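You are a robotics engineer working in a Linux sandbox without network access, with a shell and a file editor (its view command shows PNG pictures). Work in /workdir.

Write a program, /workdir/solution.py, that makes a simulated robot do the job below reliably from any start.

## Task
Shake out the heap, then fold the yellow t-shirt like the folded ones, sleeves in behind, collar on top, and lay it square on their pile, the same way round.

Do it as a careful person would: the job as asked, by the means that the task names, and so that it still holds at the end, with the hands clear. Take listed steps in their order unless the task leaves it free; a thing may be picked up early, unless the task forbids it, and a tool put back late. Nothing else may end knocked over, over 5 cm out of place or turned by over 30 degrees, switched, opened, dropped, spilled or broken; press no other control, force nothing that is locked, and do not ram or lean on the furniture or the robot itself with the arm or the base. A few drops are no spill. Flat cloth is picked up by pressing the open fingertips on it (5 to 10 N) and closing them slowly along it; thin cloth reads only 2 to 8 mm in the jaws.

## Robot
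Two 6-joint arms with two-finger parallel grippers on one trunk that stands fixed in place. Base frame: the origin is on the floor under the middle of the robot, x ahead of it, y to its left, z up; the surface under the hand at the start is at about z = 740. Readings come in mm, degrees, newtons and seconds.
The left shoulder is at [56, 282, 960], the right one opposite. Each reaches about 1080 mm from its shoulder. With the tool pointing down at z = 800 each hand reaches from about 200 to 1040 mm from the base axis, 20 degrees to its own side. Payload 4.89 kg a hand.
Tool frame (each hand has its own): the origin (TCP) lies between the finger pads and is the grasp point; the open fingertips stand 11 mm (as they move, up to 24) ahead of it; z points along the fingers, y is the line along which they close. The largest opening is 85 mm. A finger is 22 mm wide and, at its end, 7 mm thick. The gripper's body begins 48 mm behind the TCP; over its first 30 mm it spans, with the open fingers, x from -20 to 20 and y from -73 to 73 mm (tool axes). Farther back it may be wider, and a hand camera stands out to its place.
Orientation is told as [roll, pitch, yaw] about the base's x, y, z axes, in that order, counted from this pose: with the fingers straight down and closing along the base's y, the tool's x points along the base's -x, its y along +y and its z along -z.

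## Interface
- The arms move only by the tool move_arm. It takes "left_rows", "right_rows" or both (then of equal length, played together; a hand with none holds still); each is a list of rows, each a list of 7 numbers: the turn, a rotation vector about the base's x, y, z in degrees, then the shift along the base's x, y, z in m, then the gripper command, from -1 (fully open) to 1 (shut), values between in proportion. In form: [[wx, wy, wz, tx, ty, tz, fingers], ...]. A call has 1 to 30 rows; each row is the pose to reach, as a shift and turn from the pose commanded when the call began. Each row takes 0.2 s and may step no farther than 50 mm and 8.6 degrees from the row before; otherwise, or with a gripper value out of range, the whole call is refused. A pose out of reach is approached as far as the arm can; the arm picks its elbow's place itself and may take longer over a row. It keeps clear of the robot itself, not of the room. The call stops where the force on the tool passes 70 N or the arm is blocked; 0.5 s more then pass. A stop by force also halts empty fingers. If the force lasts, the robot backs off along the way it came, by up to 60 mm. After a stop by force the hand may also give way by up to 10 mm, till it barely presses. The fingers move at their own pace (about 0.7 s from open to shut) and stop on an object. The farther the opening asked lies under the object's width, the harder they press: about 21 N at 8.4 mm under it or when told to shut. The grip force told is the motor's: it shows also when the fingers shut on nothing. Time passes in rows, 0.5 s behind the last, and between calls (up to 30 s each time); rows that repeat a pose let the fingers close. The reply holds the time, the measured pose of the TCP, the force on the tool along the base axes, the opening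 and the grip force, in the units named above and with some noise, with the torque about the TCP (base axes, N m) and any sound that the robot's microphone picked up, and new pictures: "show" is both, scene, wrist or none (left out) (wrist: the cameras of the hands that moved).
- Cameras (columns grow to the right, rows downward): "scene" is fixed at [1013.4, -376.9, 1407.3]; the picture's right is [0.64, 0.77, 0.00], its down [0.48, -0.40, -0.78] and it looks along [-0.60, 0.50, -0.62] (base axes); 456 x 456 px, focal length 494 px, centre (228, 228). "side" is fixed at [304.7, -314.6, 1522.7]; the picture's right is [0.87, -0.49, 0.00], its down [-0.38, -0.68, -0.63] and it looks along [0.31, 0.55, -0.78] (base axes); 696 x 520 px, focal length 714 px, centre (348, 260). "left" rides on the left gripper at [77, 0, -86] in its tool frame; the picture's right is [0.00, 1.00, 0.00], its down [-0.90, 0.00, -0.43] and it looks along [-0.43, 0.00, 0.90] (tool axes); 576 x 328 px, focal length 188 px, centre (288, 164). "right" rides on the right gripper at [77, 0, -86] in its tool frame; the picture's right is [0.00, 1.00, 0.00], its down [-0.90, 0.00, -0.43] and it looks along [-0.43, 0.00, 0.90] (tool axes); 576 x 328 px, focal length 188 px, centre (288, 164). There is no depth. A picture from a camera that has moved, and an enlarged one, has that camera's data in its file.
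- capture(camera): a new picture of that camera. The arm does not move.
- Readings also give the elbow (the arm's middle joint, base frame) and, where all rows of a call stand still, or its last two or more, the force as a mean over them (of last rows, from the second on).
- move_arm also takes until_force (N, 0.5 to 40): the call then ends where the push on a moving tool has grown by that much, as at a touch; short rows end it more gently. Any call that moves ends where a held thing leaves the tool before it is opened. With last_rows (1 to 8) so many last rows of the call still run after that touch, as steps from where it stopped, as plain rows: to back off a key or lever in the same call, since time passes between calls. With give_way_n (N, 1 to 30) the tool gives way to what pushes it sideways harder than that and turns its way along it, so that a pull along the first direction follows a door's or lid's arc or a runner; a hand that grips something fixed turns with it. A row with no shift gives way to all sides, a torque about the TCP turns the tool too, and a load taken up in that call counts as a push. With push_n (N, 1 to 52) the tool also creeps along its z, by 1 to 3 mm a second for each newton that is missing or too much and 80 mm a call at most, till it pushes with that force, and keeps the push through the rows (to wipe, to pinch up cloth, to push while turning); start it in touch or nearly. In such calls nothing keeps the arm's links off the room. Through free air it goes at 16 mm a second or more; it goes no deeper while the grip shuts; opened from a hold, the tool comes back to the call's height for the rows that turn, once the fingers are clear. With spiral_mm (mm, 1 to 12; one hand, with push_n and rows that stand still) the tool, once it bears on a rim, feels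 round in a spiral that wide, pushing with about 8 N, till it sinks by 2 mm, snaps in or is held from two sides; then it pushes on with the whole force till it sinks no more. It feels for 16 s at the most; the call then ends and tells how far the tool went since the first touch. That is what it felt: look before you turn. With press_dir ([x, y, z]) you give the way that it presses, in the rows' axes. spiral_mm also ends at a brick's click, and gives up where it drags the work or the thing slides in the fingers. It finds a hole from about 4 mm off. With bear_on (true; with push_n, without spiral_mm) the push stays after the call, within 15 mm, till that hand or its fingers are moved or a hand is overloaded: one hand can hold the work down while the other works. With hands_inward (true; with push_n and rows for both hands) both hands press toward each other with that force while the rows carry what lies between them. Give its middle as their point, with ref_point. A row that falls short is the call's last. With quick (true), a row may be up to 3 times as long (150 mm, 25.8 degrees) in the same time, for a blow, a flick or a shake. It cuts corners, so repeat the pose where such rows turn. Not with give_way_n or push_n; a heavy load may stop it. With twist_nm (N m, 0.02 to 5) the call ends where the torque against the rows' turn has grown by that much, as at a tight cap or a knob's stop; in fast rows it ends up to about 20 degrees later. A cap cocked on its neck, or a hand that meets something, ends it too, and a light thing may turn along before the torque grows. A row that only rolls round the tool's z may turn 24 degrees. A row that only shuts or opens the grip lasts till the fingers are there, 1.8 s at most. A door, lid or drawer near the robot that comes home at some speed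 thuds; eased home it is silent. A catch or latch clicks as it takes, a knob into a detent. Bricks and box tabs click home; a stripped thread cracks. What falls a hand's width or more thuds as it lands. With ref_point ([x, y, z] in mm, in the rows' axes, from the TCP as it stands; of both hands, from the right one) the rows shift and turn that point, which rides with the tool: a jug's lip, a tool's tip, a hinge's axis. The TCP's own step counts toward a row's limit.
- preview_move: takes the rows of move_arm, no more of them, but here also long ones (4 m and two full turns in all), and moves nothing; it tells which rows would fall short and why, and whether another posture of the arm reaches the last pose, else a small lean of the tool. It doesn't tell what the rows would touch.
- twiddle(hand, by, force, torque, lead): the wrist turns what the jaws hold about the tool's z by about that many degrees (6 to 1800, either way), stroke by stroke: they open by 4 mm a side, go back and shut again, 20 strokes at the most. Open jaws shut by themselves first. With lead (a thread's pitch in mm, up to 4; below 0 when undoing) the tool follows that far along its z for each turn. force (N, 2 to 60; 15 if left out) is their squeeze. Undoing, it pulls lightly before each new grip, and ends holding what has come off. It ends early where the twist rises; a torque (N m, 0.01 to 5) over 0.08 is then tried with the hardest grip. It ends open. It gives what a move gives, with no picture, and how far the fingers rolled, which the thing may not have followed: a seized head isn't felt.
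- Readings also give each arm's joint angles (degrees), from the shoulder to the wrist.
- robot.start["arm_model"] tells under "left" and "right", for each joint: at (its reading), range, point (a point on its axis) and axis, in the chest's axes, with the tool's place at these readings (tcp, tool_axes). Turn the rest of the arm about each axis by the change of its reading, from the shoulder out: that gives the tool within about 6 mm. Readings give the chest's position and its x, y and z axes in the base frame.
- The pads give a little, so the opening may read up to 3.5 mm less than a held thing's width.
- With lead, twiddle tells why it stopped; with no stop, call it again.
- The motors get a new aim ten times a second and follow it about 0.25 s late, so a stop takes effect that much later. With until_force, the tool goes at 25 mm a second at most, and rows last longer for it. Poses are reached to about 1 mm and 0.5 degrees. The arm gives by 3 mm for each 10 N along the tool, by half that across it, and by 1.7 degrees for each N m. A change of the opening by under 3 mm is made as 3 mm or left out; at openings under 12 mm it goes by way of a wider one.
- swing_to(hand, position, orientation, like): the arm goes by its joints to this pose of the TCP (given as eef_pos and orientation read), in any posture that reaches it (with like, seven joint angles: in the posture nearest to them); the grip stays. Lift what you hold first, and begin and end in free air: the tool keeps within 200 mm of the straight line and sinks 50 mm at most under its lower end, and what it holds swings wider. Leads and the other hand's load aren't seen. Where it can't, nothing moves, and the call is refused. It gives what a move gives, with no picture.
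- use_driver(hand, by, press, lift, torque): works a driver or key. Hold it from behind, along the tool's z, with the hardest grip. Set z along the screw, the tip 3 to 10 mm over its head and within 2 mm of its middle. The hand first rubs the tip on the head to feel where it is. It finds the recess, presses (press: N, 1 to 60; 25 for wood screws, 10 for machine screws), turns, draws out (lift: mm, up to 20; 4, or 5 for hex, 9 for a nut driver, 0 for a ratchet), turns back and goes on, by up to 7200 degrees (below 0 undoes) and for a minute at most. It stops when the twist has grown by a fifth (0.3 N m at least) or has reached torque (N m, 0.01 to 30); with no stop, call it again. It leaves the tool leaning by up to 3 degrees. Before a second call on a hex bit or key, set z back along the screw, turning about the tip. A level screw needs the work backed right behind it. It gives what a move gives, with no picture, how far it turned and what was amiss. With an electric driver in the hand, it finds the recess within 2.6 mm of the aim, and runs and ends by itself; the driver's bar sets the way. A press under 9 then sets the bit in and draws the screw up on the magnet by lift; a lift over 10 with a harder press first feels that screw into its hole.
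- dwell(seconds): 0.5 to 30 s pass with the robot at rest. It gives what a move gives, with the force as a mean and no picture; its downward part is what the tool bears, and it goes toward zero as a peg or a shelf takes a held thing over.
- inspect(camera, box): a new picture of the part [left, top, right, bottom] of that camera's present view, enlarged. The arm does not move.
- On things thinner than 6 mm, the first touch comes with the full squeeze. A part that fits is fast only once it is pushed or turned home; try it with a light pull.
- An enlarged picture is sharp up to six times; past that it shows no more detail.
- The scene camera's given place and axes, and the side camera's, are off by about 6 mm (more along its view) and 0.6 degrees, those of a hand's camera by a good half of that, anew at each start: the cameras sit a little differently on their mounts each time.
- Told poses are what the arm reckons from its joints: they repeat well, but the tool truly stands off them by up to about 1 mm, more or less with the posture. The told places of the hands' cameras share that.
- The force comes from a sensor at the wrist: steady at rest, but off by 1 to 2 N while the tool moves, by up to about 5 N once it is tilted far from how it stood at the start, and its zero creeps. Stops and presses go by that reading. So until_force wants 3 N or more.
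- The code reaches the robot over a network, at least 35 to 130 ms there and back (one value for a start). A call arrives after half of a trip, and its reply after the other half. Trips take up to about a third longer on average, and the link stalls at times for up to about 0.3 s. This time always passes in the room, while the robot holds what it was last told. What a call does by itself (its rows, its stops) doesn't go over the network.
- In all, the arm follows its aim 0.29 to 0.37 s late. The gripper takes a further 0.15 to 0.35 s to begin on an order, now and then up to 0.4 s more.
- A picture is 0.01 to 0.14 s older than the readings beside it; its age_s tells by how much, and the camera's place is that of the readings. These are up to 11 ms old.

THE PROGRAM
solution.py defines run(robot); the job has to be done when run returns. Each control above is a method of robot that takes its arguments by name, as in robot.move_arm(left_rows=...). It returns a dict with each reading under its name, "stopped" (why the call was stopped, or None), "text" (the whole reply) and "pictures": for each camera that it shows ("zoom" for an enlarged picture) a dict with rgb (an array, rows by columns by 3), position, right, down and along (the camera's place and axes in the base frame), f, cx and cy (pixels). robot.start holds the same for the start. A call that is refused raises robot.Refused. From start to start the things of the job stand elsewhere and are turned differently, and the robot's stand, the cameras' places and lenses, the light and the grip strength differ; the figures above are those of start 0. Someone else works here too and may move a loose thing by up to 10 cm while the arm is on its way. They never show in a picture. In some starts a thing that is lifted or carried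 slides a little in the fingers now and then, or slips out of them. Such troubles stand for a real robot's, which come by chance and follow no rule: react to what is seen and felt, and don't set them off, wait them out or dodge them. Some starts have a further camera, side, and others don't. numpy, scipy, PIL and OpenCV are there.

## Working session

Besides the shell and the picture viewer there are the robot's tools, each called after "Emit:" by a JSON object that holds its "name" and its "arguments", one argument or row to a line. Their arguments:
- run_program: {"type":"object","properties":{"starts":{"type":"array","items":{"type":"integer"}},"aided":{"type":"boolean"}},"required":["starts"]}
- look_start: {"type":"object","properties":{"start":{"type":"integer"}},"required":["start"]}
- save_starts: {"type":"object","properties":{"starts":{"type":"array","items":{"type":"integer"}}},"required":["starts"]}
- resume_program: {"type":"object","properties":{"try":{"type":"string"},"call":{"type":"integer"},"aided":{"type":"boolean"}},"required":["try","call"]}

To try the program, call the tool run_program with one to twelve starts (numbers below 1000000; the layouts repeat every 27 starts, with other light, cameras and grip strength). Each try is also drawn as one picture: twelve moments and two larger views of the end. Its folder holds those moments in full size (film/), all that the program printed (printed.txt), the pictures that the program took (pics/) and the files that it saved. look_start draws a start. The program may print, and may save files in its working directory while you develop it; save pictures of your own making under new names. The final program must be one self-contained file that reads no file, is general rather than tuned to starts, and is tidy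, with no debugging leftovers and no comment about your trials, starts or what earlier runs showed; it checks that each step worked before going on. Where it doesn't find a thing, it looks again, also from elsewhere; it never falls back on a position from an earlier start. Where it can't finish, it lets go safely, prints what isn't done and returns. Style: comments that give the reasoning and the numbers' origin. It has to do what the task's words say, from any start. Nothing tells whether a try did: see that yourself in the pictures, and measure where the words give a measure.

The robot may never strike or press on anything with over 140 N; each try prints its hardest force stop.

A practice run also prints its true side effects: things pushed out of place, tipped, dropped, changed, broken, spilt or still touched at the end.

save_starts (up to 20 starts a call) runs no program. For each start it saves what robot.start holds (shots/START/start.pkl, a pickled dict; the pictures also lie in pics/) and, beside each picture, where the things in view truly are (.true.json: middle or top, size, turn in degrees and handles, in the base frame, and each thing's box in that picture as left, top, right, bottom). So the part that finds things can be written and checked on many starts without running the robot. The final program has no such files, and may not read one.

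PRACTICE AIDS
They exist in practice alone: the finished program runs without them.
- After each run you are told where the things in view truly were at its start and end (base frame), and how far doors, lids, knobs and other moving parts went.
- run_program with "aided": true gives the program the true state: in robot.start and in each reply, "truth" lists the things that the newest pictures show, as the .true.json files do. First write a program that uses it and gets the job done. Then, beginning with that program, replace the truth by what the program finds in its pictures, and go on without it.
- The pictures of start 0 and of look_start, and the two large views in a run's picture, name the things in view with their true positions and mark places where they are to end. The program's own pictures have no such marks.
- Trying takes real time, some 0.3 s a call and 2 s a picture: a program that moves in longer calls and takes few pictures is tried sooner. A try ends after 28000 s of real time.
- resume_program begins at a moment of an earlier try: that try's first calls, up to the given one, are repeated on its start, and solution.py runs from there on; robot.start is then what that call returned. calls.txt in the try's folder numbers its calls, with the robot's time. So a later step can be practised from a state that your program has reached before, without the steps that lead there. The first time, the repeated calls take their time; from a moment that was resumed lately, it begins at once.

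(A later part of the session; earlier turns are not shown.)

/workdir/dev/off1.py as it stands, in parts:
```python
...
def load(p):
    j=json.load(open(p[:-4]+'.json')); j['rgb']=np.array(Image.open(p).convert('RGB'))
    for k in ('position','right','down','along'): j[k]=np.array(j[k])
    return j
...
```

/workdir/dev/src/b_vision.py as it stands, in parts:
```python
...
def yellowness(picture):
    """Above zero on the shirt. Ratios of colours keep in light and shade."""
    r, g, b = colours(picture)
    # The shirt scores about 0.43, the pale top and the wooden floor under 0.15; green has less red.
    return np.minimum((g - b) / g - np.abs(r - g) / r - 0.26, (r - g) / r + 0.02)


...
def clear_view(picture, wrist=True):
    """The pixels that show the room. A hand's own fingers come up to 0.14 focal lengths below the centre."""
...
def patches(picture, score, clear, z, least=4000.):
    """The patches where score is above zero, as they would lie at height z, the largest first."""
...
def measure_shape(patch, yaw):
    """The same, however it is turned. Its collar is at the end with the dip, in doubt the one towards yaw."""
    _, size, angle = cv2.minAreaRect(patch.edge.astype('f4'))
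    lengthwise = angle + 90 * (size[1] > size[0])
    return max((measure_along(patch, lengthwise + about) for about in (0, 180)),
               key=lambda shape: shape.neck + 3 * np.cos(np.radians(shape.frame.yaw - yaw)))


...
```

Emit:
{"name": "run_program", "arguments": {
  "starts": [2724,2725,2726,2727,2728,2729,2730,2731,2732,2733,2734,2737]
}}

```text
start 2724: the program ran to its end; ended at 210 s after 95 calls; force stops 0; side effects: none; picture: runs/065_start2724/film.png
truly, at the start (base frame, mm): yellow t-shirt middle [612.0, -58.0, 742.0], its own corners (two of the hem, then the upper outer ends) [[575.0, -341.0, 742.0], [332.0, -113.0, 742.0], [507.0, 199.0, 743.0], [875.0, -147.0, 743.0]], the middle of its top edge [751.0, 90.0, 742.0], 100% lying open; folded green t-shirt middle [807.0, -431.0, 771.0], turned -22.0 degrees; folded blue t-shirt middle [818.0, -425.0, 750.0], turned -24.0 degrees
truly, at the end (base frame, mm): yellow t-shirt middle [807.0, -424.0, 794.0], its own corners (two of the hem, then the upper outer ends) [[805.0, -332.0, 786.0], [867.0, -365.0, 794.0], [786.0, -358.0, 799.0], [869.0, -417.0, 796.0]], the middle of its top edge [859.0, -309.0, 782.0], 28% lying open; folded green t-shirt middle [810.0, -411.0, 771.0], turned -24.0 degrees; folded blue t-shirt middle [821.0, -406.0, 750.0], turned -24.0 degrees
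Measured: the shirt lies within 7 mm of the edges of the pile, 14 mm of its size and 0 degrees of its direction, and sticks out by 3 mm
Done: the shirt lies folded on the pile.

start 2725: the program ran to its end; ended at 222 s after 96 calls; force stops 0; side effects: none; picture: runs/065_start2725/film.png
truly, at the start (base frame, mm): yellow t-shirt middle [622.0, -55.0, 742.0], its own corners (two of the hem, then the upper outer ends) [[586.0, -338.0, 742.0], [342.0, -111.0, 742.0], [516.0, 201.0, 743.0], [885.0, -143.0, 743.0]], the middle of its top edge [760.0, 93.0, 742.0], 100% lying open; folded green t-shirt middle [855.0, -397.0, 771.0], turned -68.0 degrees; folded blue t-shirt middle [863.0, -398.0, 750.0], turned -70.0 degrees
truly, at the end (base frame, mm): yellow t-shirt middle [845.0, -395.0, 794.0], its own corners (two of the hem, then the upper outer ends) [[909.0, -324.0, 786.0], [932.0, -397.0, 787.0], [877.0, -341.0, 807.0], [907.0, -423.0, 793.0]], the middle of its top edge [960.0, -352.0, 774.0], 28% lying open; folded green t-shirt middle [849.0, -395.0, 771.0], turned -70.0 degrees; folded blue t-shirt middle [857.0, -394.0, 750.0], turned -70.0 degrees
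Measured: the shirt lies within 9 mm of the edges of the pile, 6 mm of its size and 1 degrees of its direction, and sticks out by 2 mm
Done: the shirt lies folded on the pile.

start 2726: the program ran to its end; ended at 184 s after 87 calls; force stops 0; side effects: none; picture: runs/065_start2726/film.png
truly, at the start (base frame, mm): yellow t-shirt middle [588.0, 11.0, 742.0], its own corners (two of the hem, then the upper outer ends) [[549.0, -272.0, 742.0], [307.0, -43.0, 742.0], [484.0, 268.0, 743.0], [850.0, -80.0, 743.0]], the middle of its top edge [727.0, 158.0, 742.0], 100% lying open; folded green t-shirt middle [786.0, -349.0, 771.0], turned -42.0 degrees; folded blue t-shirt middle [799.0, -344.0, 750.0], turned -44.0 degrees
truly, at the end (base frame, mm): yellow t-shirt middle [781.0, -354.0, 796.0], its own corners (two of the hem, then the upper outer ends) [[797.0, -273.0, 786.0], [849.0, -328.0, 791.0], [769.0, -290.0, 797.0], [841.0, -364.0, 800.0]], the middle of its top edge [867.0, -261.0, 770.0], 28% lying open; folded green t-shirt middle [786.0, -349.0, 771.0], turned -42.0 degrees; folded blue t-shirt middle [799.0, -344.0, 750.0], turned -44.0 degrees
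Measured: the shirt lies within 9 mm of the edges of the pile, 13 mm of its size and 0 degrees of its direction, and sticks out by 4 mm
Done: the shirt lies folded on the pile.

start 2727: the program ran to its end; ended at 210 s after 95 calls; force stops 0; side effects: none; picture: runs/065_start2727/film.png
truly, at the start (base frame, mm): yellow t-shirt middle [579.0, -50.0, 742.0], its own corners (two of the hem, then the upper outer ends) [[529.0, -331.0, 742.0], [297.0, -92.0, 742.0], [486.0, 211.0, 743.0], [837.0, -151.0, 743.0]], the middle of its top edge [725.0, 91.0, 742.0], 100% lying open; folded green t-shirt middle [763.0, -405.0, 771.0], turned -34.0 degrees; folded blue t-shirt middle [772.0, -395.0, 750.0], turned -37.0 degrees
truly, at the end (base frame, mm): yellow t-shirt middle [758.0, -413.0, 794.0], its own corners (two of the hem, then the upper outer ends) [[786.0, -333.0, 786.0], [844.0, -372.0, 786.0], [756.0, -338.0, 803.0], [823.0, -413.0, 792.0]], the middle of its top edge [833.0, -309.0, 781.0], 29% lying open; folded green t-shirt middle [762.0, -403.0, 771.0], turned -36.0 degrees; folded blue t-shirt middle [770.0, -393.0, 750.0], turned -37.0 degrees
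Measured: the shirt lies within 8 mm of the edges of the pile, 12 mm of its size and 2 degrees of its direction, and sticks out by 3 mm
Done: the shirt lies folded on the pile.

start 2728: the program ran to its end; ended at 203 s after 95 calls; force stops 0; side effects: none; picture: runs/065_start2728/film.png
truly, at the start (base frame, mm): yellow t-shirt middle [613.0, 6.0, 742.0], its own corners (two of the hem, then the upper outer ends) [[553.0, -274.0, 742.0], [329.0, -27.0, 742.0], [528.0, 269.0, 743.0], [866.0, -105.0, 742.0]], the middle of its top edge [763.0, 142.0, 742.0], 100% lying open; folded green t-shirt middle [789.0, -350.0, 771.0], turned -32.0 degrees; folded blue t-shirt middle [798.0, -340.0, 750.0], turned -35.0 degrees
truly, at the end (base frame, mm): yellow t-shirt middle [782.0, -356.0, 795.0], its own corners (two of the hem, then the upper outer ends) [[796.0, -266.0, 787.0], [867.0, -311.0, 785.0], [765.0, -292.0, 809.0], [853.0, -347.0, 798.0]], the middle of its top edge [850.0, -250.0, 780.0], 28% lying open; folded green t-shirt middle [788.0, -349.0, 771.0], turned -34.0 degrees; folded blue t-shirt middle [796.0, -338.0, 750.0], turned -34.0 degrees
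Measured: the shirt lies within 10 mm of the edges of the pile, 13 mm of its size and 2 degrees of its direction, and sticks out by 2 mm
Done: the shirt lies folded on the pile.

start 2729: the program ran to its end; ended at 211 s after 95 calls; force stops 0; side effects: none; picture: runs/065_start2729/film.png
truly, at the start (base frame, mm): yellow t-shirt middle [574.0, -29.0, 742.0], its own corners (two of the hem, then the upper outer ends) [[562.0, -314.0, 742.0], [300.0, -109.0, 742.0], [446.0, 217.0, 743.0], [843.0, -94.0, 743.0]], the middle of its top edge [699.0, 131.0, 742.0], 100% lying open; folded green t-shirt middle [793.0, -417.0, 771.0], turned -30.0 degrees; folded blue t-shirt middle [801.0, -407.0, 750.0], turned -33.0 degrees
truly, at the end (base frame, mm): yellow t-shirt middle [795.0, -414.0, 795.0], its own corners (two of the hem, then the upper outer ends) [[807.0, -322.0, 787.0], [872.0, -359.0, 786.0], [774.0, -362.0, 803.0], [863.0, -403.0, 793.0]], the middle of its top edge [858.0, -313.0, 777.0], 28% lying open; folded green t-shirt middle [792.0, -411.0, 771.0], turned -32.0 degrees; folded blue t-shirt middle [800.0, -401.0, 750.0], turned -32.0 degrees
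Measured: the shirt lies within 10 mm of the edges of the pile, 7 mm of its size and 0 degrees of its direction, and sticks out by 2 mm
Done: the shirt lies folded on the pile.

start 2730: the program ran to its end; ended at 207 s after 97 calls; force stops 0; side effects: none; picture: runs/065_start2730/film.png
truly, at the start (base frame, mm): yellow t-shirt middle [643.0, 23.0, 742.0], its own corners (two of the hem, then the upper outer ends) [[591.0, -257.0, 742.0], [361.0, -16.0, 742.0], [552.0, 285.0, 743.0], [900.0, -80.0, 743.0]], the middle of its top edge [790.0, 163.0, 742.0], 100% lying open; folded green t-shirt middle [796.0, -370.0, 771.0], turned -42.0 degrees; folded blue t-shirt middle [809.0, -365.0, 750.0], turned -44.0 degrees
truly, at the end (base frame, mm): yellow t-shirt middle [784.0, -379.0, 795.0], its own corners (two of the hem, then the upper outer ends) [[819.0, -282.0, 786.0], [868.0, -337.0, 786.0], [776.0, -319.0, 805.0], [850.0, -387.0, 797.0]], the middle of its top edge [875.0, -297.0, 783.0], 27% lying open; folded green t-shirt middle [790.0, -372.0, 771.0], turned -44.0 degrees; folded blue t-shirt middle [802.0, -366.0, 750.0], turned -44.0 degrees
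Measured: the shirt lies within 8 mm of the edges of the pile, 8 mm of its size and 0 degrees of its direction, and sticks out by 2 mm
Done: the shirt lies folded on the pile.

start 2731: the program ran to its end; ended at 211 s after 95 calls; force stops 0; side effects: none; picture: runs/065_start2731/film.png
truly, at the start (base frame, mm): yellow t-shirt middle [645.0, -82.0, 742.0], its own corners (two of the hem, then the upper outer ends) [[601.0, -364.0, 742.0], [364.0, -130.0, 742.0], [545.0, 177.0, 743.0], [905.0, -177.0, 742.0]], the middle of its top edge [787.0, 63.0, 742.0], 100% lying open; folded green t-shirt middle [807.0, -447.0, 771.0], turned -44.0 degrees; folded blue t-shirt middle [820.0, -445.0, 750.0], turned -46.0 degrees
truly, at the end (base frame, mm): yellow t-shirt middle [802.0, -449.0, 795.0], its own corners (two of the hem, then the upper outer ends) [[826.0, -368.0, 783.0], [882.0, -419.0, 785.0], [791.0, -398.0, 801.0], [873.0, -443.0, 793.0]], the middle of its top edge [889.0, -362.0, 773.0], 28% lying open; folded green t-shirt middle [802.0, -444.0, 771.0], turned -45.0 degrees; folded blue t-shirt middle [814.0, -440.0, 750.0], turned -45.0 degrees
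Measured: the shirt lies within 12 mm of the edges of the pile, 8 mm of its size and 1 degrees of its direction, and sticks out by 2 mm
Done: the shirt lies folded on the pile.

start 2732: the program ran to its end; ended at 213 s after 95 calls; force stops 0; side effects: none; picture: runs/065_start2732/film.png
truly, at the start (base frame, mm): yellow t-shirt middle [631.0, 20.0, 742.0], its own corners (two of the hem, then the upper outer ends) [[607.0, -264.0, 742.0], [354.0, -48.0, 742.0], [513.0, 271.0, 743.0], [897.0, -57.0, 743.0]], the middle of its top edge [762.0, 174.0, 742.0], 100% lying open; folded green t-shirt middle [876.0, -352.0, 771.0], turned -45.0 degrees; folded blue t-shirt middle [890.0, -350.0, 750.0], turned -47.0 degrees
truly, at the end (base frame, mm): yellow t-shirt middle [862.0, -359.0, 795.0], its own corners (two of the hem, then the upper outer ends) [[899.0, -273.0, 790.0], [950.0, -331.0, 786.0], [850.0, -301.0, 802.0], [920.0, -365.0, 794.0]], the middle of its top edge [943.0, -275.0, 783.0], 27% lying open; folded green t-shirt middle [870.0, -353.0, 771.0], turned -47.0 degrees; folded blue t-shirt middle [882.0, -351.0, 750.0], turned -47.0 degrees
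Measured: the shirt lies within 9 mm of the edges of the pile, 9 mm of its size and 3 degrees of its direction, and sticks out by 1 mm
Done: the shirt lies folded on the pile.

start 2733: the program ran to its end; ended at 215 s after 95 calls; force stops 0; side effects: none; picture: runs/065_start2733/film.png
truly, at the start (base frame, mm): yellow t-shirt middle [656.0, -30.0, 742.0], its own corners (two of the hem, then the upper outer ends) [[606.0, -311.0, 742.0], [374.0, -73.0, 742.0], [562.0, 230.0, 743.0], [914.0, -131.0, 743.0]], the middle of its top edge [801.0, 111.0, 742.0], 100% lying open
truly, at the end (base frame, mm): yellow t-shirt middle [890.0, -381.0, 796.0], its own corners (two of the hem, then the upper outer ends) [[913.0, -312.0, 785.0], [960.0, -351.0, 795.0], [901.0, -309.0, 800.0], [951.0, -374.0, 797.0]], the middle of its top edge [973.0, -292.0, 772.0], 29% lying open; folded green t-shirt middle [889.0, -379.0, 771.0], turned -40.0 degrees; folded blue t-shirt middle [898.0, -371.0, 750.0], turned -40.0 degrees
Measured: the shirt lies within 15 mm of the edges of the pile, 8 mm of its size and 2 degrees of its direction, and sticks out by 2 mm
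Done: the shirt lies folded on the pile.

start 2734: the program ran to its end; ended at 183 s after 87 calls; force stops 0; side effects: none; picture: runs/065_start2734/film.png
truly, at the start (base frame, mm): yellow t-shirt middle [627.0, -6.0, 742.0], its own corners (two of the hem, then the upper outer ends) [[588.0, -289.0, 742.0], [347.0, -59.0, 742.0], [524.0, 251.0, 743.0], [889.0, -98.0, 743.0]], the middle of its top edge [767.0, 140.0, 742.0], 100% lying open; folded green t-shirt middle [777.0, -338.0, 771.0], turned -44.0 degrees; folded blue t-shirt middle [791.0, -336.0, 750.0], turned -47.0 degrees
truly, at the end (base frame, mm): yellow t-shirt middle [774.0, -342.0, 795.0], its own corners (two of the hem, then the upper outer ends) [[794.0, -256.0, 787.0], [852.0, -311.0, 790.0], [776.0, -269.0, 806.0], [836.0, -341.0, 795.0]], the middle of its top edge [857.0, -252.0, 778.0], 27% lying open; folded green t-shirt middle [777.0, -338.0, 771.0], turned -44.0 degrees; folded blue t-shirt middle [791.0, -336.0, 750.0], turned -47.0 degrees
Measured: the shirt lies within 8 mm of the edges of the pile, 6 mm of its size and 2 degrees of its direction, and sticks out by 1 mm
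Done: the shirt lies folded on the pile.

start 2737: the program ran to its end; ended at 205 s after 97 calls; force stops 0; side effects: none; picture: runs/065_start2737/film.png
truly, at the start (base frame, mm): yellow t-shirt middle [611.0, 7.0, 742.0], its own corners (two of the hem, then the upper outer ends) [[583.0, -277.0, 742.0], [333.0, -57.0, 742.0], [497.0, 260.0, 743.0], [876.0, -73.0, 743.0]], the middle of its top edge [745.0, 160.0, 742.0], 100% lying open; folded green t-shirt middle [831.0, -405.0, 771.0], turned -33.0 degrees; folded blue t-shirt middle [840.0, -395.0, 750.0], turned -35.0 degrees
truly, at the end (base frame, mm): yellow t-shirt middle [830.0, -403.0, 795.0], its own corners (two of the hem, then the upper outer ends) [[822.0, -295.0, 786.0], [912.0, -365.0, 786.0], [832.0, -333.0, 796.0], [897.0, -394.0, 798.0]], the middle of its top edge [904.0, -306.0, 774.0], 29% lying open; folded green t-shirt middle [831.0, -401.0, 771.0], turned -35.0 degrees; folded blue t-shirt middle [839.0, -390.0, 750.0], turned -35.0 degrees
Measured: the shirt lies within 11 mm of the edges of the pile, 11 mm of its size and 2 degrees of its direction, and sticks out by 4 mm
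Done: the shirt lies folded on the pile.
```

```bash
cd /workdir; python3 dev/tv.py 300 home 6 runs/065_*; python3 dev/ev.py runs/065_*
```

```text
2724     227   175   177   -93    97  -124  -118   119   190   243   170   190    89
2725     233   177   178   -97    93  -113  -111   121   190   234   171   194    91
2726     235   176   169   -94    96  -118  -114   123   189   241   170   195    89
2727     231   174   176   -89    99  -119  -119   121   188   240   172   190    92
2728     234   172   173   -93    91  -119  -118   122   184   241   170   185    91
2729     229   174   177   -91    96  -111  -110   125   187   236   171   188    91
2730     226   174   175   -90    96  -115  -114   122   186   237   172   187    91
2731     233   177   176   -93    97  -113  -112   124   190   237   173   193    91
2732     225   179   179  -102    95  -116  -113   118   197   234   173   199    87
2733     232   177   174   -91   104  -108  -108   129   195   237   172   201    89
2734     229   171   174   -92    97  -114  -111   120   189   234   173   192    91
2737     233   171   175  -102    98  -114  -112   124   200   237   165   210    86
           bL   bw0   bw1  umin  umax  vmin  fold  vmax     W     L    w0    w1  fill
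mean     231   175   175   -94    97  -115  -113   122   191   238   171   194    90
sd       3.1   2.6   2.5   4.1   3.0   4.0   3.4   2.7   4.5   2.9   2.1   6.5   1.7
```

View /workdir/dev/o.png

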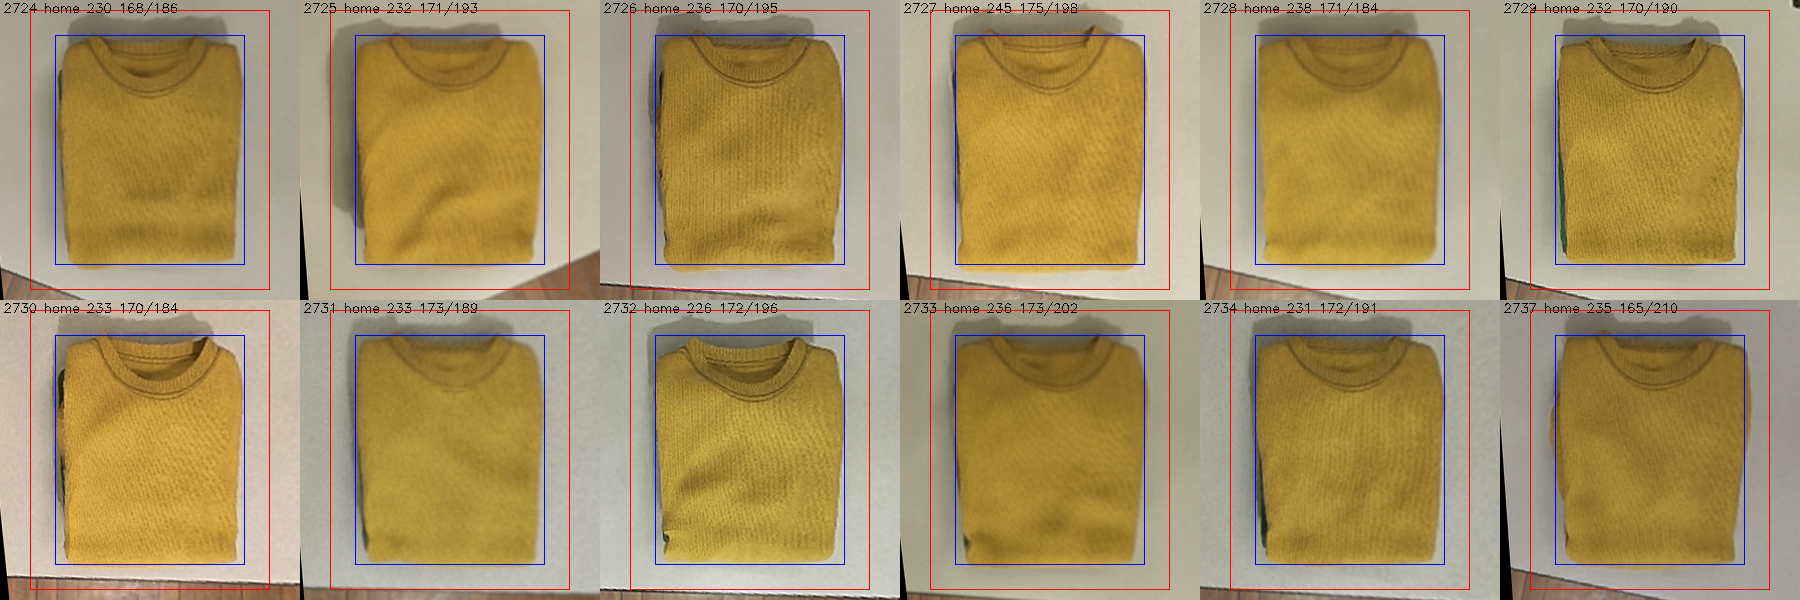

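View /workdir/runs/065_start2737/film.png

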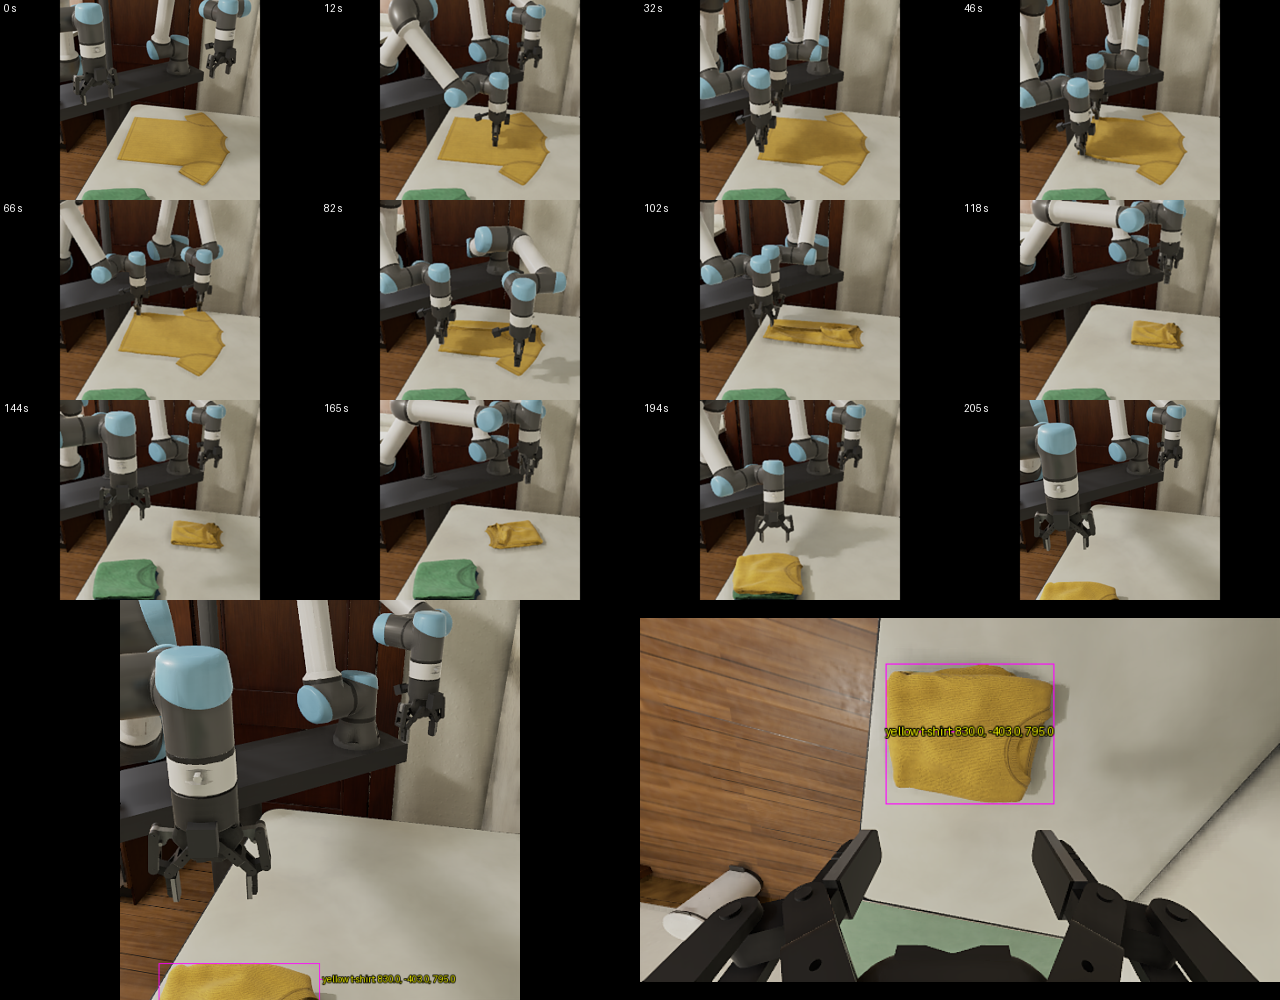

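Emit:
{"name": "run_program", "arguments": {
  "starts": [2735,2736,2738,2739,2740,2741,2742,2743]
}}

```text
start 2735: the program ran to its end; ended at 217 s after 95 calls; force stops 0; side effects: none; picture: runs/066_start2735/film.png
truly, at the start (base frame, mm): yellow t-shirt middle [653.0, -30.0, 742.0], its own corners (two of the hem, then the upper outer ends) [[606.0, -312.0, 742.0], [371.0, -75.0, 742.0], [556.0, 229.0, 743.0], [912.0, -129.0, 743.0]], the middle of its top edge [797.0, 112.0, 742.0], 100% lying open; folded green t-shirt middle [898.0, -391.0, 771.0], turned -49.0 degrees; folded blue t-shirt middle [914.0, -393.0, 750.0], turned -52.0 degrees
truly, at the end (base frame, mm): yellow t-shirt middle [883.0, -405.0, 796.0], its own corners (two of the hem, then the upper outer ends) [[921.0, -343.0, 785.0], [948.0, -377.0, 786.0], [901.0, -336.0, 802.0], [949.0, -415.0, 798.0]], the middle of its top edge [985.0, -333.0, 784.0], 29% lying open; folded green t-shirt middle [891.0, -391.0, 771.0], turned -51.0 degrees; folded blue t-shirt middle [905.0, -393.0, 750.0], turned -51.0 degrees
Measured: the shirt lies within 11 mm of the edges of the pile, 18 mm of its size and 1 degrees of its direction, and sticks out by 3 mm
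Done: the shirt lies folded on the pile.

start 2736: the program ran to its end; ended at 212 s after 95 calls; force stops 0; side effects: none; picture: runs/066_start2736/film.png
truly, at the start (base frame, mm): yellow t-shirt middle [622.0, -125.0, 742.0], its own corners (two of the hem, then the upper outer ends) [[556.0, -403.0, 742.0], [338.0, -152.0, 742.0], [543.0, 140.0, 743.0], [873.0, -241.0, 742.0]], the middle of its top edge [775.0, 7.0, 742.0], 100% lying open; folded green t-shirt middle [850.0, -467.0, 771.0], turned -51.0 degrees; folded blue t-shirt middle [867.0, -471.0, 750.0], turned -54.0 degrees
truly, at the end (base frame, mm): yellow t-shirt middle [841.0, -474.0, 794.0], its own corners (two of the hem, then the upper outer ends) [[892.0, -394.0, 790.0], [930.0, -448.0, 785.0], [838.0, -409.0, 802.0], [899.0, -469.0, 793.0]], the middle of its top edge [937.0, -399.0, 778.0], 28% lying open; folded green t-shirt middle [843.0, -469.0, 771.0], turned -52.0 degrees; folded blue t-shirt middle [858.0, -471.0, 750.0], turned -53.0 degrees
Measured: the shirt lies within 8 mm of the edges of the pile, 5 mm of its size and 0 degrees of its direction, and sticks out by 3 mm
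Done: the shirt lies folded on the pile.

start 2738: the program ran to its end; ended at 184 s after 87 calls; force stops 0; side effects: none; picture: runs/066_start2738/film.png
truly, at the start (base frame, mm): yellow t-shirt middle [615.0, -19.0, 742.0], its own corners (two of the hem, then the upper outer ends) [[574.0, -301.0, 742.0], [334.0, -70.0, 742.0], [512.0, 239.0, 743.0], [876.0, -111.0, 743.0]], the middle of its top edge [755.0, 127.0, 742.0], 100% lying open; folded green t-shirt middle [797.0, -352.0, 771.0], turned -42.0 degrees; folded blue t-shirt middle [810.0, -348.0, 750.0], turned -45.0 degrees
truly, at the end (base frame, mm): yellow t-shirt middle [789.0, -355.0, 796.0], its own corners (two of the hem, then the upper outer ends) [[807.0, -265.0, 788.0], [870.0, -324.0, 786.0], [777.0, -310.0, 796.0], [854.0, -348.0, 799.0]], the middle of its top edge [870.0, -259.0, 776.0], 28% lying open; folded green t-shirt middle [797.0, -352.0, 771.0], turned -42.0 degrees; folded blue t-shirt middle [810.0, -348.0, 750.0], turned -45.0 degrees
Measured: the shirt lies within 7 mm of the edges of the pile, 11 mm of its size and 2 degrees of its direction, and sticks out by 2 mm
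Done: the shirt lies folded on the pile.

start 2739: the program ran to its end; ended at 218 s after 96 calls; force stops 0; side effects: none; picture: runs/066_start2739/film.png
truly, at the start (base frame, mm): yellow t-shirt middle [671.0, -33.0, 742.0], its own corners (two of the hem, then the upper outer ends) [[621.0, -314.0, 742.0], [389.0, -75.0, 742.0], [578.0, 228.0, 743.0], [929.0, -135.0, 743.0]], the middle of its top edge [817.0, 108.0, 742.0], 100% lying open; folded green t-shirt middle [882.0, -359.0, 771.0], turned -59.0 degrees; folded blue t-shirt middle [896.0, -362.0, 750.0], turned -61.0 degrees
truly, at the end (base frame, mm): yellow t-shirt middle [867.0, -362.0, 795.0], its own corners (two of the hem, then the upper outer ends) [[922.0, -293.0, 786.0], [950.0, -354.0, 788.0], [877.0, -297.0, 807.0], [931.0, -385.0, 800.0]], the middle of its top edge [974.0, -292.0, 777.0], 27% lying open; folded green t-shirt middle [874.0, -357.0, 771.0], turned -60.0 degrees; folded blue t-shirt middle [887.0, -360.0, 750.0], turned -61.0 degrees
Measured: the shirt lies within 10 mm of the edges of the pile, 11 mm of its size and 2 degrees of its direction, and sticks out by 3 mm
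Done: the shirt lies folded on the pile.

start 2740: the program ran to its end; ended at 213 s after 95 calls; force stops 0; side effects: none; picture: runs/066_start2740/film.png
truly, at the start (base frame, mm): yellow t-shirt middle [623.0, 27.0, 742.0], its own corners (two of the hem, then the upper outer ends) [[599.0, -258.0, 742.0], [346.0, -42.0, 742.0], [505.0, 277.0, 743.0], [889.0, -50.0, 743.0]], the middle of its top edge [754.0, 181.0, 742.0], 100% lying open; folded green t-shirt middle [837.0, -404.0, 771.0], turned -48.0 degrees; folded blue t-shirt middle [852.0, -406.0, 750.0], turned -51.0 degrees
truly, at the end (base frame, mm): yellow t-shirt middle [818.0, -414.0, 796.0], its own corners (two of the hem, then the upper outer ends) [[864.0, -336.0, 786.0], [908.0, -389.0, 786.0], [811.0, -353.0, 807.0], [878.0, -433.0, 791.0]], the middle of its top edge [911.0, -335.0, 783.0], 27% lying open; folded green t-shirt middle [828.0, -404.0, 771.0], turned -50.0 degrees; folded blue t-shirt middle [842.0, -405.0, 750.0], turned -51.0 degrees
Measured: the shirt lies within 5 mm of the edges of the pile, 9 mm of its size and 0 degrees of its direction, and sticks out by 1 mm
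Done: the shirt lies folded on the pile.

start 2741: the program ran to its end; ended at 207 s after 95 calls; force stops 0; side effects: none; picture: runs/066_start2741/film.png
truly, at the start (base frame, mm): yellow t-shirt middle [605.0, -57.0, 742.0], its own corners (two of the hem, then the upper outer ends) [[586.0, -342.0, 742.0], [329.0, -130.0, 742.0], [484.0, 192.0, 743.0], [873.0, -130.0, 743.0]], the middle of its top edge [734.0, 99.0, 742.0], 100% lying open; folded green t-shirt middle [798.0, -428.0, 771.0], turned -25.0 degrees; folded blue t-shirt middle [808.0, -420.0, 750.0], turned -28.0 degrees
truly, at the end (base frame, mm): yellow t-shirt middle [799.0, -419.0, 796.0], its own corners (two of the hem, then the upper outer ends) [[794.0, -321.0, 786.0], [860.0, -372.0, 799.0], [772.0, -366.0, 806.0], [860.0, -409.0, 792.0]], the middle of its top edge [861.0, -315.0, 781.0], 28% lying open; folded green t-shirt middle [800.0, -414.0, 771.0], turned -28.0 degrees; folded blue t-shirt middle [809.0, -406.0, 750.0], turned -28.0 degrees
Measured: the shirt lies within 8 mm of the edges of the pile, 5 mm of its size and 0 degrees of its direction, and sticks out by 2 mm
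Done: the shirt lies folded on the pile.

start 2742: the program ran to its end; ended at 215 s after 95 calls; force stops 0; side effects: none; picture: runs/066_start2742/film.png
truly, at the start (base frame, mm): yellow t-shirt middle [658.0, -86.0, 742.0], its own corners (two of the hem, then the upper outer ends) [[608.0, -367.0, 742.0], [376.0, -129.0, 742.0], [564.0, 174.0, 743.0], [916.0, -187.0, 743.0]], the middle of its top edge [803.0, 55.0, 742.0], 100% lying open; folded green t-shirt middle [856.0, -486.0, 771.0], turned -36.0 degrees; folded blue t-shirt middle [865.0, -477.0, 750.0], turned -38.0 degrees
truly, at the end (base frame, mm): yellow t-shirt middle [856.0, -483.0, 795.0], its own corners (two of the hem, then the upper outer ends) [[882.0, -407.0, 785.0], [930.0, -436.0, 785.0], [841.0, -415.0, 807.0], [918.0, -483.0, 797.0]], the middle of its top edge [938.0, -390.0, 782.0], 28% lying open; folded green t-shirt middle [858.0, -474.0, 771.0], turned -38.0 degrees; folded blue t-shirt middle [866.0, -465.0, 750.0], turned -38.0 degrees
Measured: the shirt lies within 11 mm of the edges of the pile, 9 mm of its size and 1 degrees of its direction, and sticks out by 2 mm
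Done: the shirt lies folded on the pile.

start 2743: the program ran to its end; ended at 209 s after 95 calls; force stops 0; side effects: none; picture: runs/066_start2743/film.png
truly, at the start (base frame, mm): yellow t-shirt middle [650.0, -88.0, 742.0], its own corners (two of the hem, then the upper outer ends) [[585.0, -366.0, 742.0], [366.0, -115.0, 742.0], [570.0, 177.0, 743.0], [902.0, -202.0, 743.0]], the middle of its top edge [802.0, 46.0, 742.0], 100% lying open; folded green t-shirt middle [880.0, -489.0, 771.0], turned -46.0 degrees
truly, at the end (base frame, mm): yellow t-shirt middle [870.0, -495.0, 794.0], its own corners (two of the hem, then the upper outer ends) [[918.0, -422.0, 785.0], [938.0, -461.0, 797.0], [876.0, -424.0, 801.0], [926.0, -515.0, 790.0]], the middle of its top edge [963.0, -413.0, 783.0], 28% lying open; folded green t-shirt middle [876.0, -486.0, 771.0], turned -48.0 degrees; folded blue t-shirt middle [889.0, -486.0, 750.0], turned -48.0 degrees
Measured: the shirt lies within 10 mm of the edges of the pile, 12 mm of its size and 0 degrees of its direction, and sticks out by 1 mm
Done: the shirt lies folded on the pile.
```

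Emit:
{"name": "run_program", "arguments": {
  "starts": [2744,2745,2746,2747,2748,2749,2750]
}}

```text
start 2744: the program ran to its end; ended at 215 s after 95 calls; force stops 0; side effects: none; picture: runs/067_start2744/film.png
truly, at the start (base frame, mm): yellow t-shirt middle [659.0, -41.0, 742.0], its own corners (two of the hem, then the upper outer ends) [[607.0, -321.0, 742.0], [377.0, -81.0, 742.0], [567.0, 221.0, 743.0], [917.0, -144.0, 743.0]], the middle of its top edge [806.0, 99.0, 742.0], 100% lying open; folded green t-shirt middle [844.0, -445.0, 771.0], turned -44.0 degrees; folded blue t-shirt middle [857.0, -443.0, 750.0], turned -47.0 degrees
truly, at the end (base frame, mm): yellow t-shirt middle [836.0, -452.0, 795.0], its own corners (two of the hem, then the upper outer ends) [[874.0, -371.0, 786.0], [906.0, -425.0, 787.0], [848.0, -390.0, 804.0], [907.0, -437.0, 791.0]], the middle of its top edge [929.0, -369.0, 782.0], 29% lying open; folded green t-shirt middle [839.0, -443.0, 771.0], turned -46.0 degrees; folded blue t-shirt middle [850.0, -441.0, 750.0], turned -46.0 degrees
Measured: the shirt lies within 14 mm of the edges of the pile, 21 mm of its size and 1 degrees of its direction, and sticks out by 2 mm
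Done: the shirt lies folded on the pile.

start 2745: the program ran to its end; ended at 209 s after 95 calls; force stops 0; side effects: none; picture: runs/067_start2745/film.png
truly, at the start (base frame, mm): yellow t-shirt middle [620.0, -117.0, 742.0], its own corners (two of the hem, then the upper outer ends) [[561.0, -396.0, 742.0], [336.0, -150.0, 742.0], [535.0, 146.0, 743.0], [874.0, -227.0, 743.0]], the middle of its top edge [770.0, 19.0, 742.0], 100% lying open; folded green t-shirt middle [876.0, -505.0, 771.0], turned -35.0 degrees
truly, at the end (base frame, mm): yellow t-shirt middle [880.0, -496.0, 795.0], its own corners (two of the hem, then the upper outer ends) [[889.0, -413.0, 786.0], [959.0, -462.0, 786.0], [878.0, -430.0, 808.0], [934.0, -492.0, 802.0]], the middle of its top edge [952.0, -396.0, 780.0], 29% lying open; folded green t-shirt middle [881.0, -490.0, 771.0], turned -37.0 degrees; folded blue t-shirt middle [888.0, -481.0, 750.0], turned -37.0 degrees
Measured: the shirt lies within 12 mm of the edges of the pile, 12 mm of its size and 0 degrees of its direction, and sticks out by 2 mm
Done: the shirt lies folded on the pile.

start 2746: the program ran to its end; ended at 208 s after 95 calls; force stops 0; side effects: none; picture: runs/067_start2746/film.png
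truly, at the start (base frame, mm): yellow t-shirt middle [608.0, 2.0, 742.0], its own corners (two of the hem, then the upper outer ends) [[530.0, -273.0, 742.0], [323.0, -12.0, 742.0], [541.0, 270.0, 743.0], [855.0, -125.0, 743.0]], the middle of its top edge [767.0, 128.0, 742.0], 100% lying open; folded green t-shirt middle [786.0, -419.0, 771.0], turned -56.0 degrees; folded blue t-shirt middle [801.0, -423.0, 750.0], turned -59.0 degrees
truly, at the end (base frame, mm): yellow t-shirt middle [769.0, -429.0, 796.0], its own corners (two of the hem, then the upper outer ends) [[805.0, -360.0, 783.0], [852.0, -412.0, 786.0], [798.0, -372.0, 808.0], [828.0, -446.0, 798.0]], the middle of its top edge [876.0, -366.0, 783.0], 29% lying open; folded green t-shirt middle [779.0, -420.0, 771.0], turned -58.0 degrees; folded blue t-shirt middle [794.0, -424.0, 750.0], turned -58.0 degrees
Measured: the shirt lies within 7 mm of the edges of the pile, 11 mm of its size and 1 degrees of its direction, and sticks out by 7 mm
Done: the shirt lies folded on the pile.

start 2747: the program ran to its end; ended at 110 s after 54 calls; force stops 0; side effects: none; picture: runs/067_start2747/film.png
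truly, at the start (base frame, mm): yellow t-shirt middle [625.0, 52.0, 742.0], its own corners (two of the hem, then the upper outer ends) [[576.0, -229.0, 742.0], [343.0, 10.0, 742.0], [531.0, 313.0, 743.0], [884.0, -48.0, 743.0]], the middle of its top edge [770.0, 194.0, 742.0], 100% lying open; folded green t-shirt middle [843.0, -354.0, 771.0], turned -42.0 degrees; folded blue t-shirt middle [856.0, -349.0, 750.0], turned -45.0 degrees
truly, at the end (base frame, mm): yellow t-shirt middle [590.0, 68.0, 747.0], its own corners (two of the hem, then the upper outer ends) [[430.0, -88.0, 758.0], [420.0, -76.0, 764.0], [701.0, 104.0, 759.0], [632.0, 177.0, 761.0]], the middle of its top edge [732.0, 208.0, 742.0], 49% lying open
Stopped: the shirt does not lie with just its left side folded in
Not done: folding its right side in, folding its hem up, laying it neatly on the pile

start 2748: the program ran to its end; ended at 186 s after 88 calls; force stops 0; side effects: none; picture: runs/067_start2748/film.png
truly, at the start (base frame, mm): yellow t-shirt middle [550.0, -62.0, 742.0], its own corners (two of the hem, then the upper outer ends) [[510.0, -345.0, 742.0], [270.0, -114.0, 742.0], [447.0, 195.0, 743.0], [812.0, -154.0, 743.0]], the middle of its top edge [690.0, 84.0, 742.0], 100% lying open; folded green t-shirt middle [767.0, -416.0, 771.0], turned -52.0 degrees; folded blue t-shirt middle [784.0, -421.0, 750.0], turned -54.0 degrees
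truly, at the end (base frame, mm): yellow t-shirt middle [758.0, -419.0, 795.0], its own corners (two of the hem, then the upper outer ends) [[800.0, -341.0, 786.0], [841.0, -409.0, 788.0], [779.0, -350.0, 802.0], [836.0, -420.0, 797.0]], the middle of its top edge [852.0, -336.0, 781.0], 28% lying open; folded green t-shirt middle [767.0, -416.0, 771.0], turned -52.0 degrees; folded blue t-shirt middle [784.0, -421.0, 750.0], turned -54.0 degrees
Measured: the shirt lies within 11 mm of the edges of the pile, 14 mm of its size and 1 degrees of its direction, and sticks out by 3 mm
Done: the shirt lies folded on the pile.

start 2749: the program ran to its end; ended at 186 s after 87 calls; force stops 0; side effects: none; picture: runs/067_start2749/film.png
truly, at the start (base frame, mm): yellow t-shirt middle [641.0, 28.0, 742.0], its own corners (two of the hem, then the upper outer ends) [[613.0, -256.0, 742.0], [363.0, -36.0, 742.0], [527.0, 281.0, 743.0], [907.0, -53.0, 743.0]], the middle of its top edge [775.0, 180.0, 742.0], 100% lying open; folded green t-shirt middle [823.0, -303.0, 771.0], turned -44.0 degrees; folded blue t-shirt middle [836.0, -301.0, 750.0], turned -47.0 degrees
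truly, at the end (base frame, mm): yellow t-shirt middle [817.0, -305.0, 794.0], its own corners (two of the hem, then the upper outer ends) [[840.0, -219.0, 787.0], [886.0, -272.0, 787.0], [819.0, -231.0, 805.0], [882.0, -301.0, 798.0]], the middle of its top edge [896.0, -207.0, 776.0], 28% lying open; folded green t-shirt middle [823.0, -303.0, 771.0], turned -44.0 degrees; folded blue t-shirt middle [836.0, -301.0, 750.0], turned -47.0 degrees
Measured: the shirt lies within 14 mm of the edges of the pile, 15 mm of its size and 3 degrees of its direction, and sticks out by 2 mm
Done: the shirt lies folded on the pile.

start 2750: the program ran to its end; ended at 217 s after 95 calls; force stops 0; side effects: none; picture: runs/067_start2750/film.png
truly, at the start (base frame, mm): yellow t-shirt middle [635.0, -119.0, 742.0], its own corners (two of the hem, then the upper outer ends) [[574.0, -398.0, 742.0], [351.0, -151.0, 742.0], [551.0, 145.0, 743.0], [889.0, -230.0, 743.0]], the middle of its top edge [785.0, 16.0, 742.0], 100% lying open; folded green t-shirt middle [877.0, -497.0, 771.0], turned -33.0 degrees; folded blue t-shirt middle [886.0, -487.0, 750.0], turned -35.0 degrees
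truly, at the end (base frame, mm): yellow t-shirt middle [878.0, -491.0, 795.0], its own corners (two of the hem, then the upper outer ends) [[893.0, -405.0, 786.0], [955.0, -439.0, 786.0], [863.0, -427.0, 805.0], [946.0, -487.0, 792.0]], the middle of its top edge [956.0, -392.0, 781.0], 28% lying open; folded green t-shirt middle [882.0, -482.0, 771.0], turned -35.0 degrees; folded blue t-shirt middle [889.0, -472.0, 750.0], turned -35.0 degrees
Measured: the shirt lies within 9 mm of the edges of the pile, 9 mm of its size and 0 degrees of its direction, and sticks out by 4 mm
Done: the shirt lies folded on the pile.
```

View /workdir/runs/067_start2747/film.png

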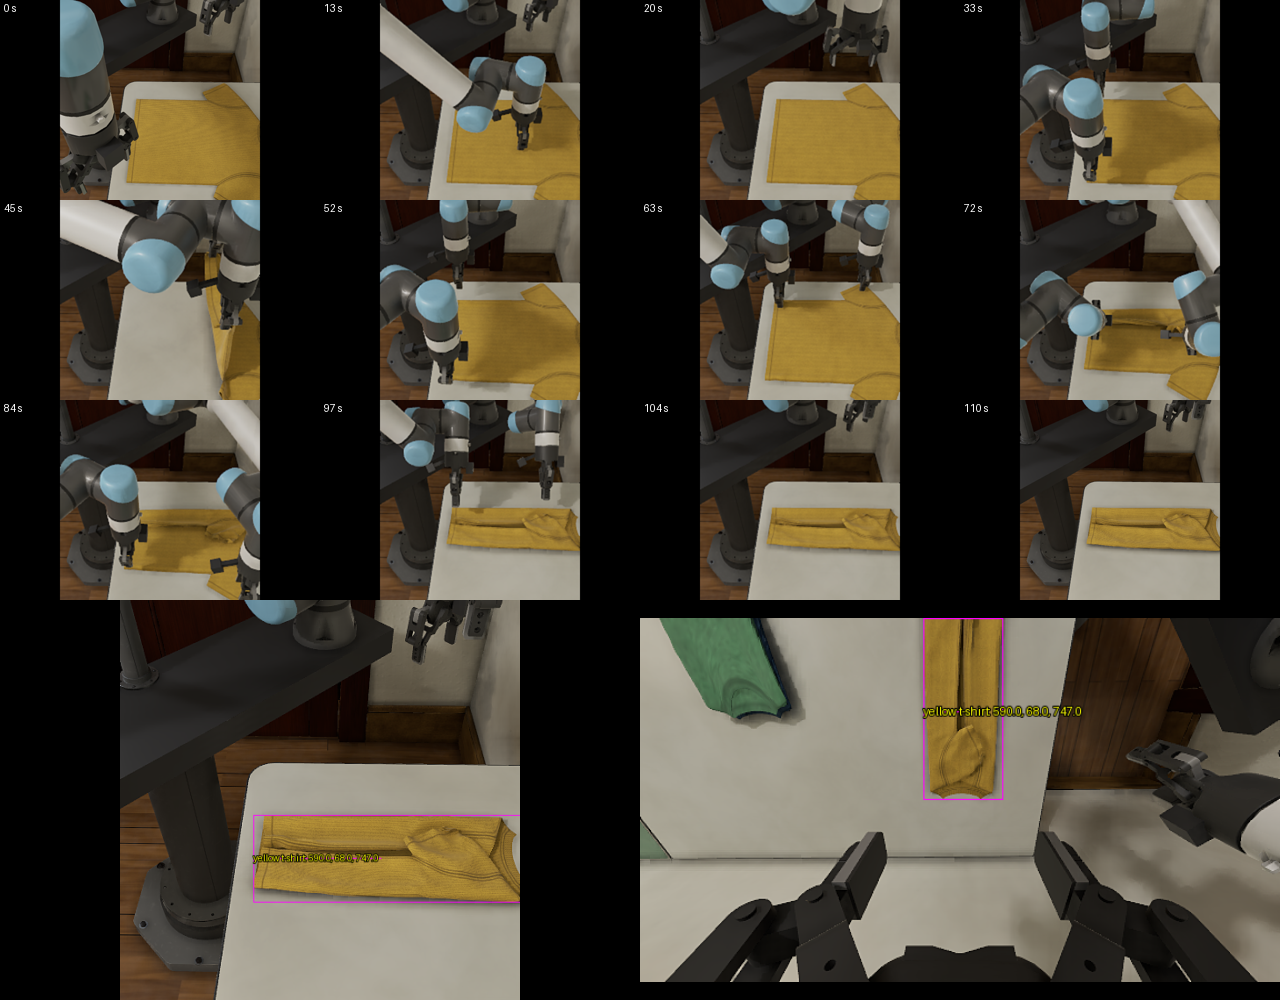

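```bash
cd /workdir; cat runs/067_start2747/printed.txt; cut -c1-170 runs/067_start2747/calls.txt | tail -30; ls runs/067_start2747/pics/*.png; cat dev/off1.py
```

```text
Stopped: the shirt does not lie with just its left side folded in
Not done: folding its right side in, folding its hem up, laying it neatly on the pile
25 55.7 s move_arm
26 55.8 s capture
27 57.5 s move_arm
28 57.6 s capture
29 61.6 s move_arm
30 61.7 s capture
31 63.1 s move_arm
32 66.3 s move_arm
33 67.7 s move_arm
34 71.7 s move_arm
35 75.0 s move_arm
36 78.2 s move_arm
37 78.3 s capture
38 80.0 s move_arm
39 80.1 s capture
40 84.5 s move_arm
41 84.5 s capture
42 85.9 s move_arm
43 89.8 s move_arm
44 93.7 s move_arm
45 97.1 s move_arm
46 100.7 s move_arm
47 100.8 s capture
48 104.4 s move_arm
49 104.4 s capture
50 106.2 s move_arm
51 106.3 s capture
52 108.0 s move_arm
53 108.1 s capture
54 110.0 s move_arm
runs/067_start2747/pics/000_left.png
runs/067_start2747/pics/000_right.png
runs/067_start2747/pics/000_scene.png
runs/067_start2747/pics/000_side.png
runs/067_start2747/pics/002_right.png
runs/067_start2747/pics/004_right.png
runs/067_start2747/pics/007_right.png
runs/067_start2747/pics/012_right.png
runs/067_start2747/pics/015_right.png
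runs/067_start2747/pics/018_right.png
runs/067_start2747/pics/020_right.png
runs/067_start2747/pics/023_right.png
runs/067_start2747/pics/034_right.png
runs/067_start2747/pics/037_right.png
runs/067_start2747/pics/039_right.png
runs/067_start2747/pics/049_right.png
runs/067_start2747/pics/051_right.png
runs/067_start2747/pics/054_right.png
runs/067_start2747/pics/062_right.png
runs/067_start2747/pics/065_right.png
runs/067_start2747/pics/067_right.png
runs/067_start2747/pics/069_right.png
import json,glob,re,sys
from PIL import Image
for f in ('a_base','b_vision','c_plans'): exec(open(f'/workdir/dev/src/{f}.py').read())
np.set_printoptions(precision=1,suppress=True,linewidth=200)
def load(p):
    j=json.load(open(p[:-4]+'.json')); j['rgb']=np.array(Image.open(p).convert('RGB'))
    for k in ('position','right','down','along'): j[k]=np.array(j[k])
    return j
if __name__=='__main__':
  print(open('runs/029_start19/pics/051_right.json').read())
  for d in sorted(glob.glob('runs/029_start*')):
    log=open(d+'/log.txt').read()
    mount=np.array(re.search(r'# mount \[(.*?)\]',log).group(1).split(),float)
    zs=sorted(glob.glob(d+'/pics/*_zoom.png')); rs=sorted(glob.glob(d+'/pics/*_right.png'))
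    out=d.split('start')[1]
    for tag,zp,z in zip(('half','strip','bundle','laid','home'),zs,(742,746,750,791,791)):
        if tag=='half': continue
        p=[r for r in rs if r<zp][-1]; pic=remounted(load(p),mount)
        pa=patches(pic,yellowness(pic),clear_view(pic),z)[0]
        _,size,angle=cv2.minAreaRect(pa.edge.astype('f4')); lw=angle+90*(size[1]>size[0])
        ss=sorted([measure_along(pa,lw+a) for a in (0,180)],key=lambda s:-s.neck)
        s=ss[0]
        out+=f" | {tag} y{s.frame.yaw:.0f} L{s.length:.0f} w{s.widths.round()} b{s.bulge:.0f} n{s.neck:.1f}/{ss[1].neck:.1f}"
    print(out)
```

```bash
cd /workdir; python3 - <<'E'
import sys; sys.path.insert(0,'dev')
from off1 import *
d='runs/067_start2747/pics/'; ims=[]
for n in ('062','065','067','069'):
    pic=load(d+n+'_right.png'); im=pic['rgb'][:,:,::-1].copy()
    print(n,pic['position'],pic['along'],pic['right'],pic['f'])
    for p in patches(pic,yellowness(pic),clear_view(pic),746):
        print('  ',p.middle,p.area,p.whole)
        for q in p.pixels.astype(int): im[q[1],q[0]]=(0,0,255)
        try:
            s=measure_shape(p,46); print('   ',s.frame.origin,s.frame.yaw,s.length,s.widths,s.bulge,s.neck)
        except Exception as e: print(e)
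    ims.append(im)
cv2.imwrite('dev/o.png',np.vstack([np.hstack(ims[:2]),np.hstack(ims[2:])]))
E
```

```text
062 [ 635.6   11.7 1117.4] [-0.3  0.3 -0.9] [-0.7 -0.7 -0. ] 188.3
   [587.6  59.7] 63253.56981488256 True
    [492.8 -32.2   0. ] 44.37259603912966 337.041426545727 [155.9 166.9] 1.5934592162604195 6.570693605668225
065 [ 546.2   26.1 1279.5] [ 0.3  0.3 -0.9] [-0.7  0.7  0. ] 188.3
   [587.4  67.6] 59452.566895854936 False
    [497.1 -21.2   0. ] 44.46009257368729 324.026715734937 [155.5 163. ] 1.8361753888435586 6.371706743166328
067 [ 562.5   38.8 1279.7] [ 0.3  0.3 -0.9] [-0.7  0.7 -0. ] 188.3
   [593.5  73.6] 57830.958232524834 False
    [495.9 -22.8   0. ] 44.60305489607259 327.60270330459855 [155.8 162.8] 2.212693017301098 10.06994905961335
069 [ 560.9   36.5 1279.4] [ 0.3  0.3 -0.9] [-0.7  0.7 -0. ] 188.3
   [593.3  72.9] 57759.808906434686 False
    [490.  -29.2   0. ] 44.61832354981098 336.06541227444467 [155.8 162.9] 1.7001258053776815 14.588697276876644
```

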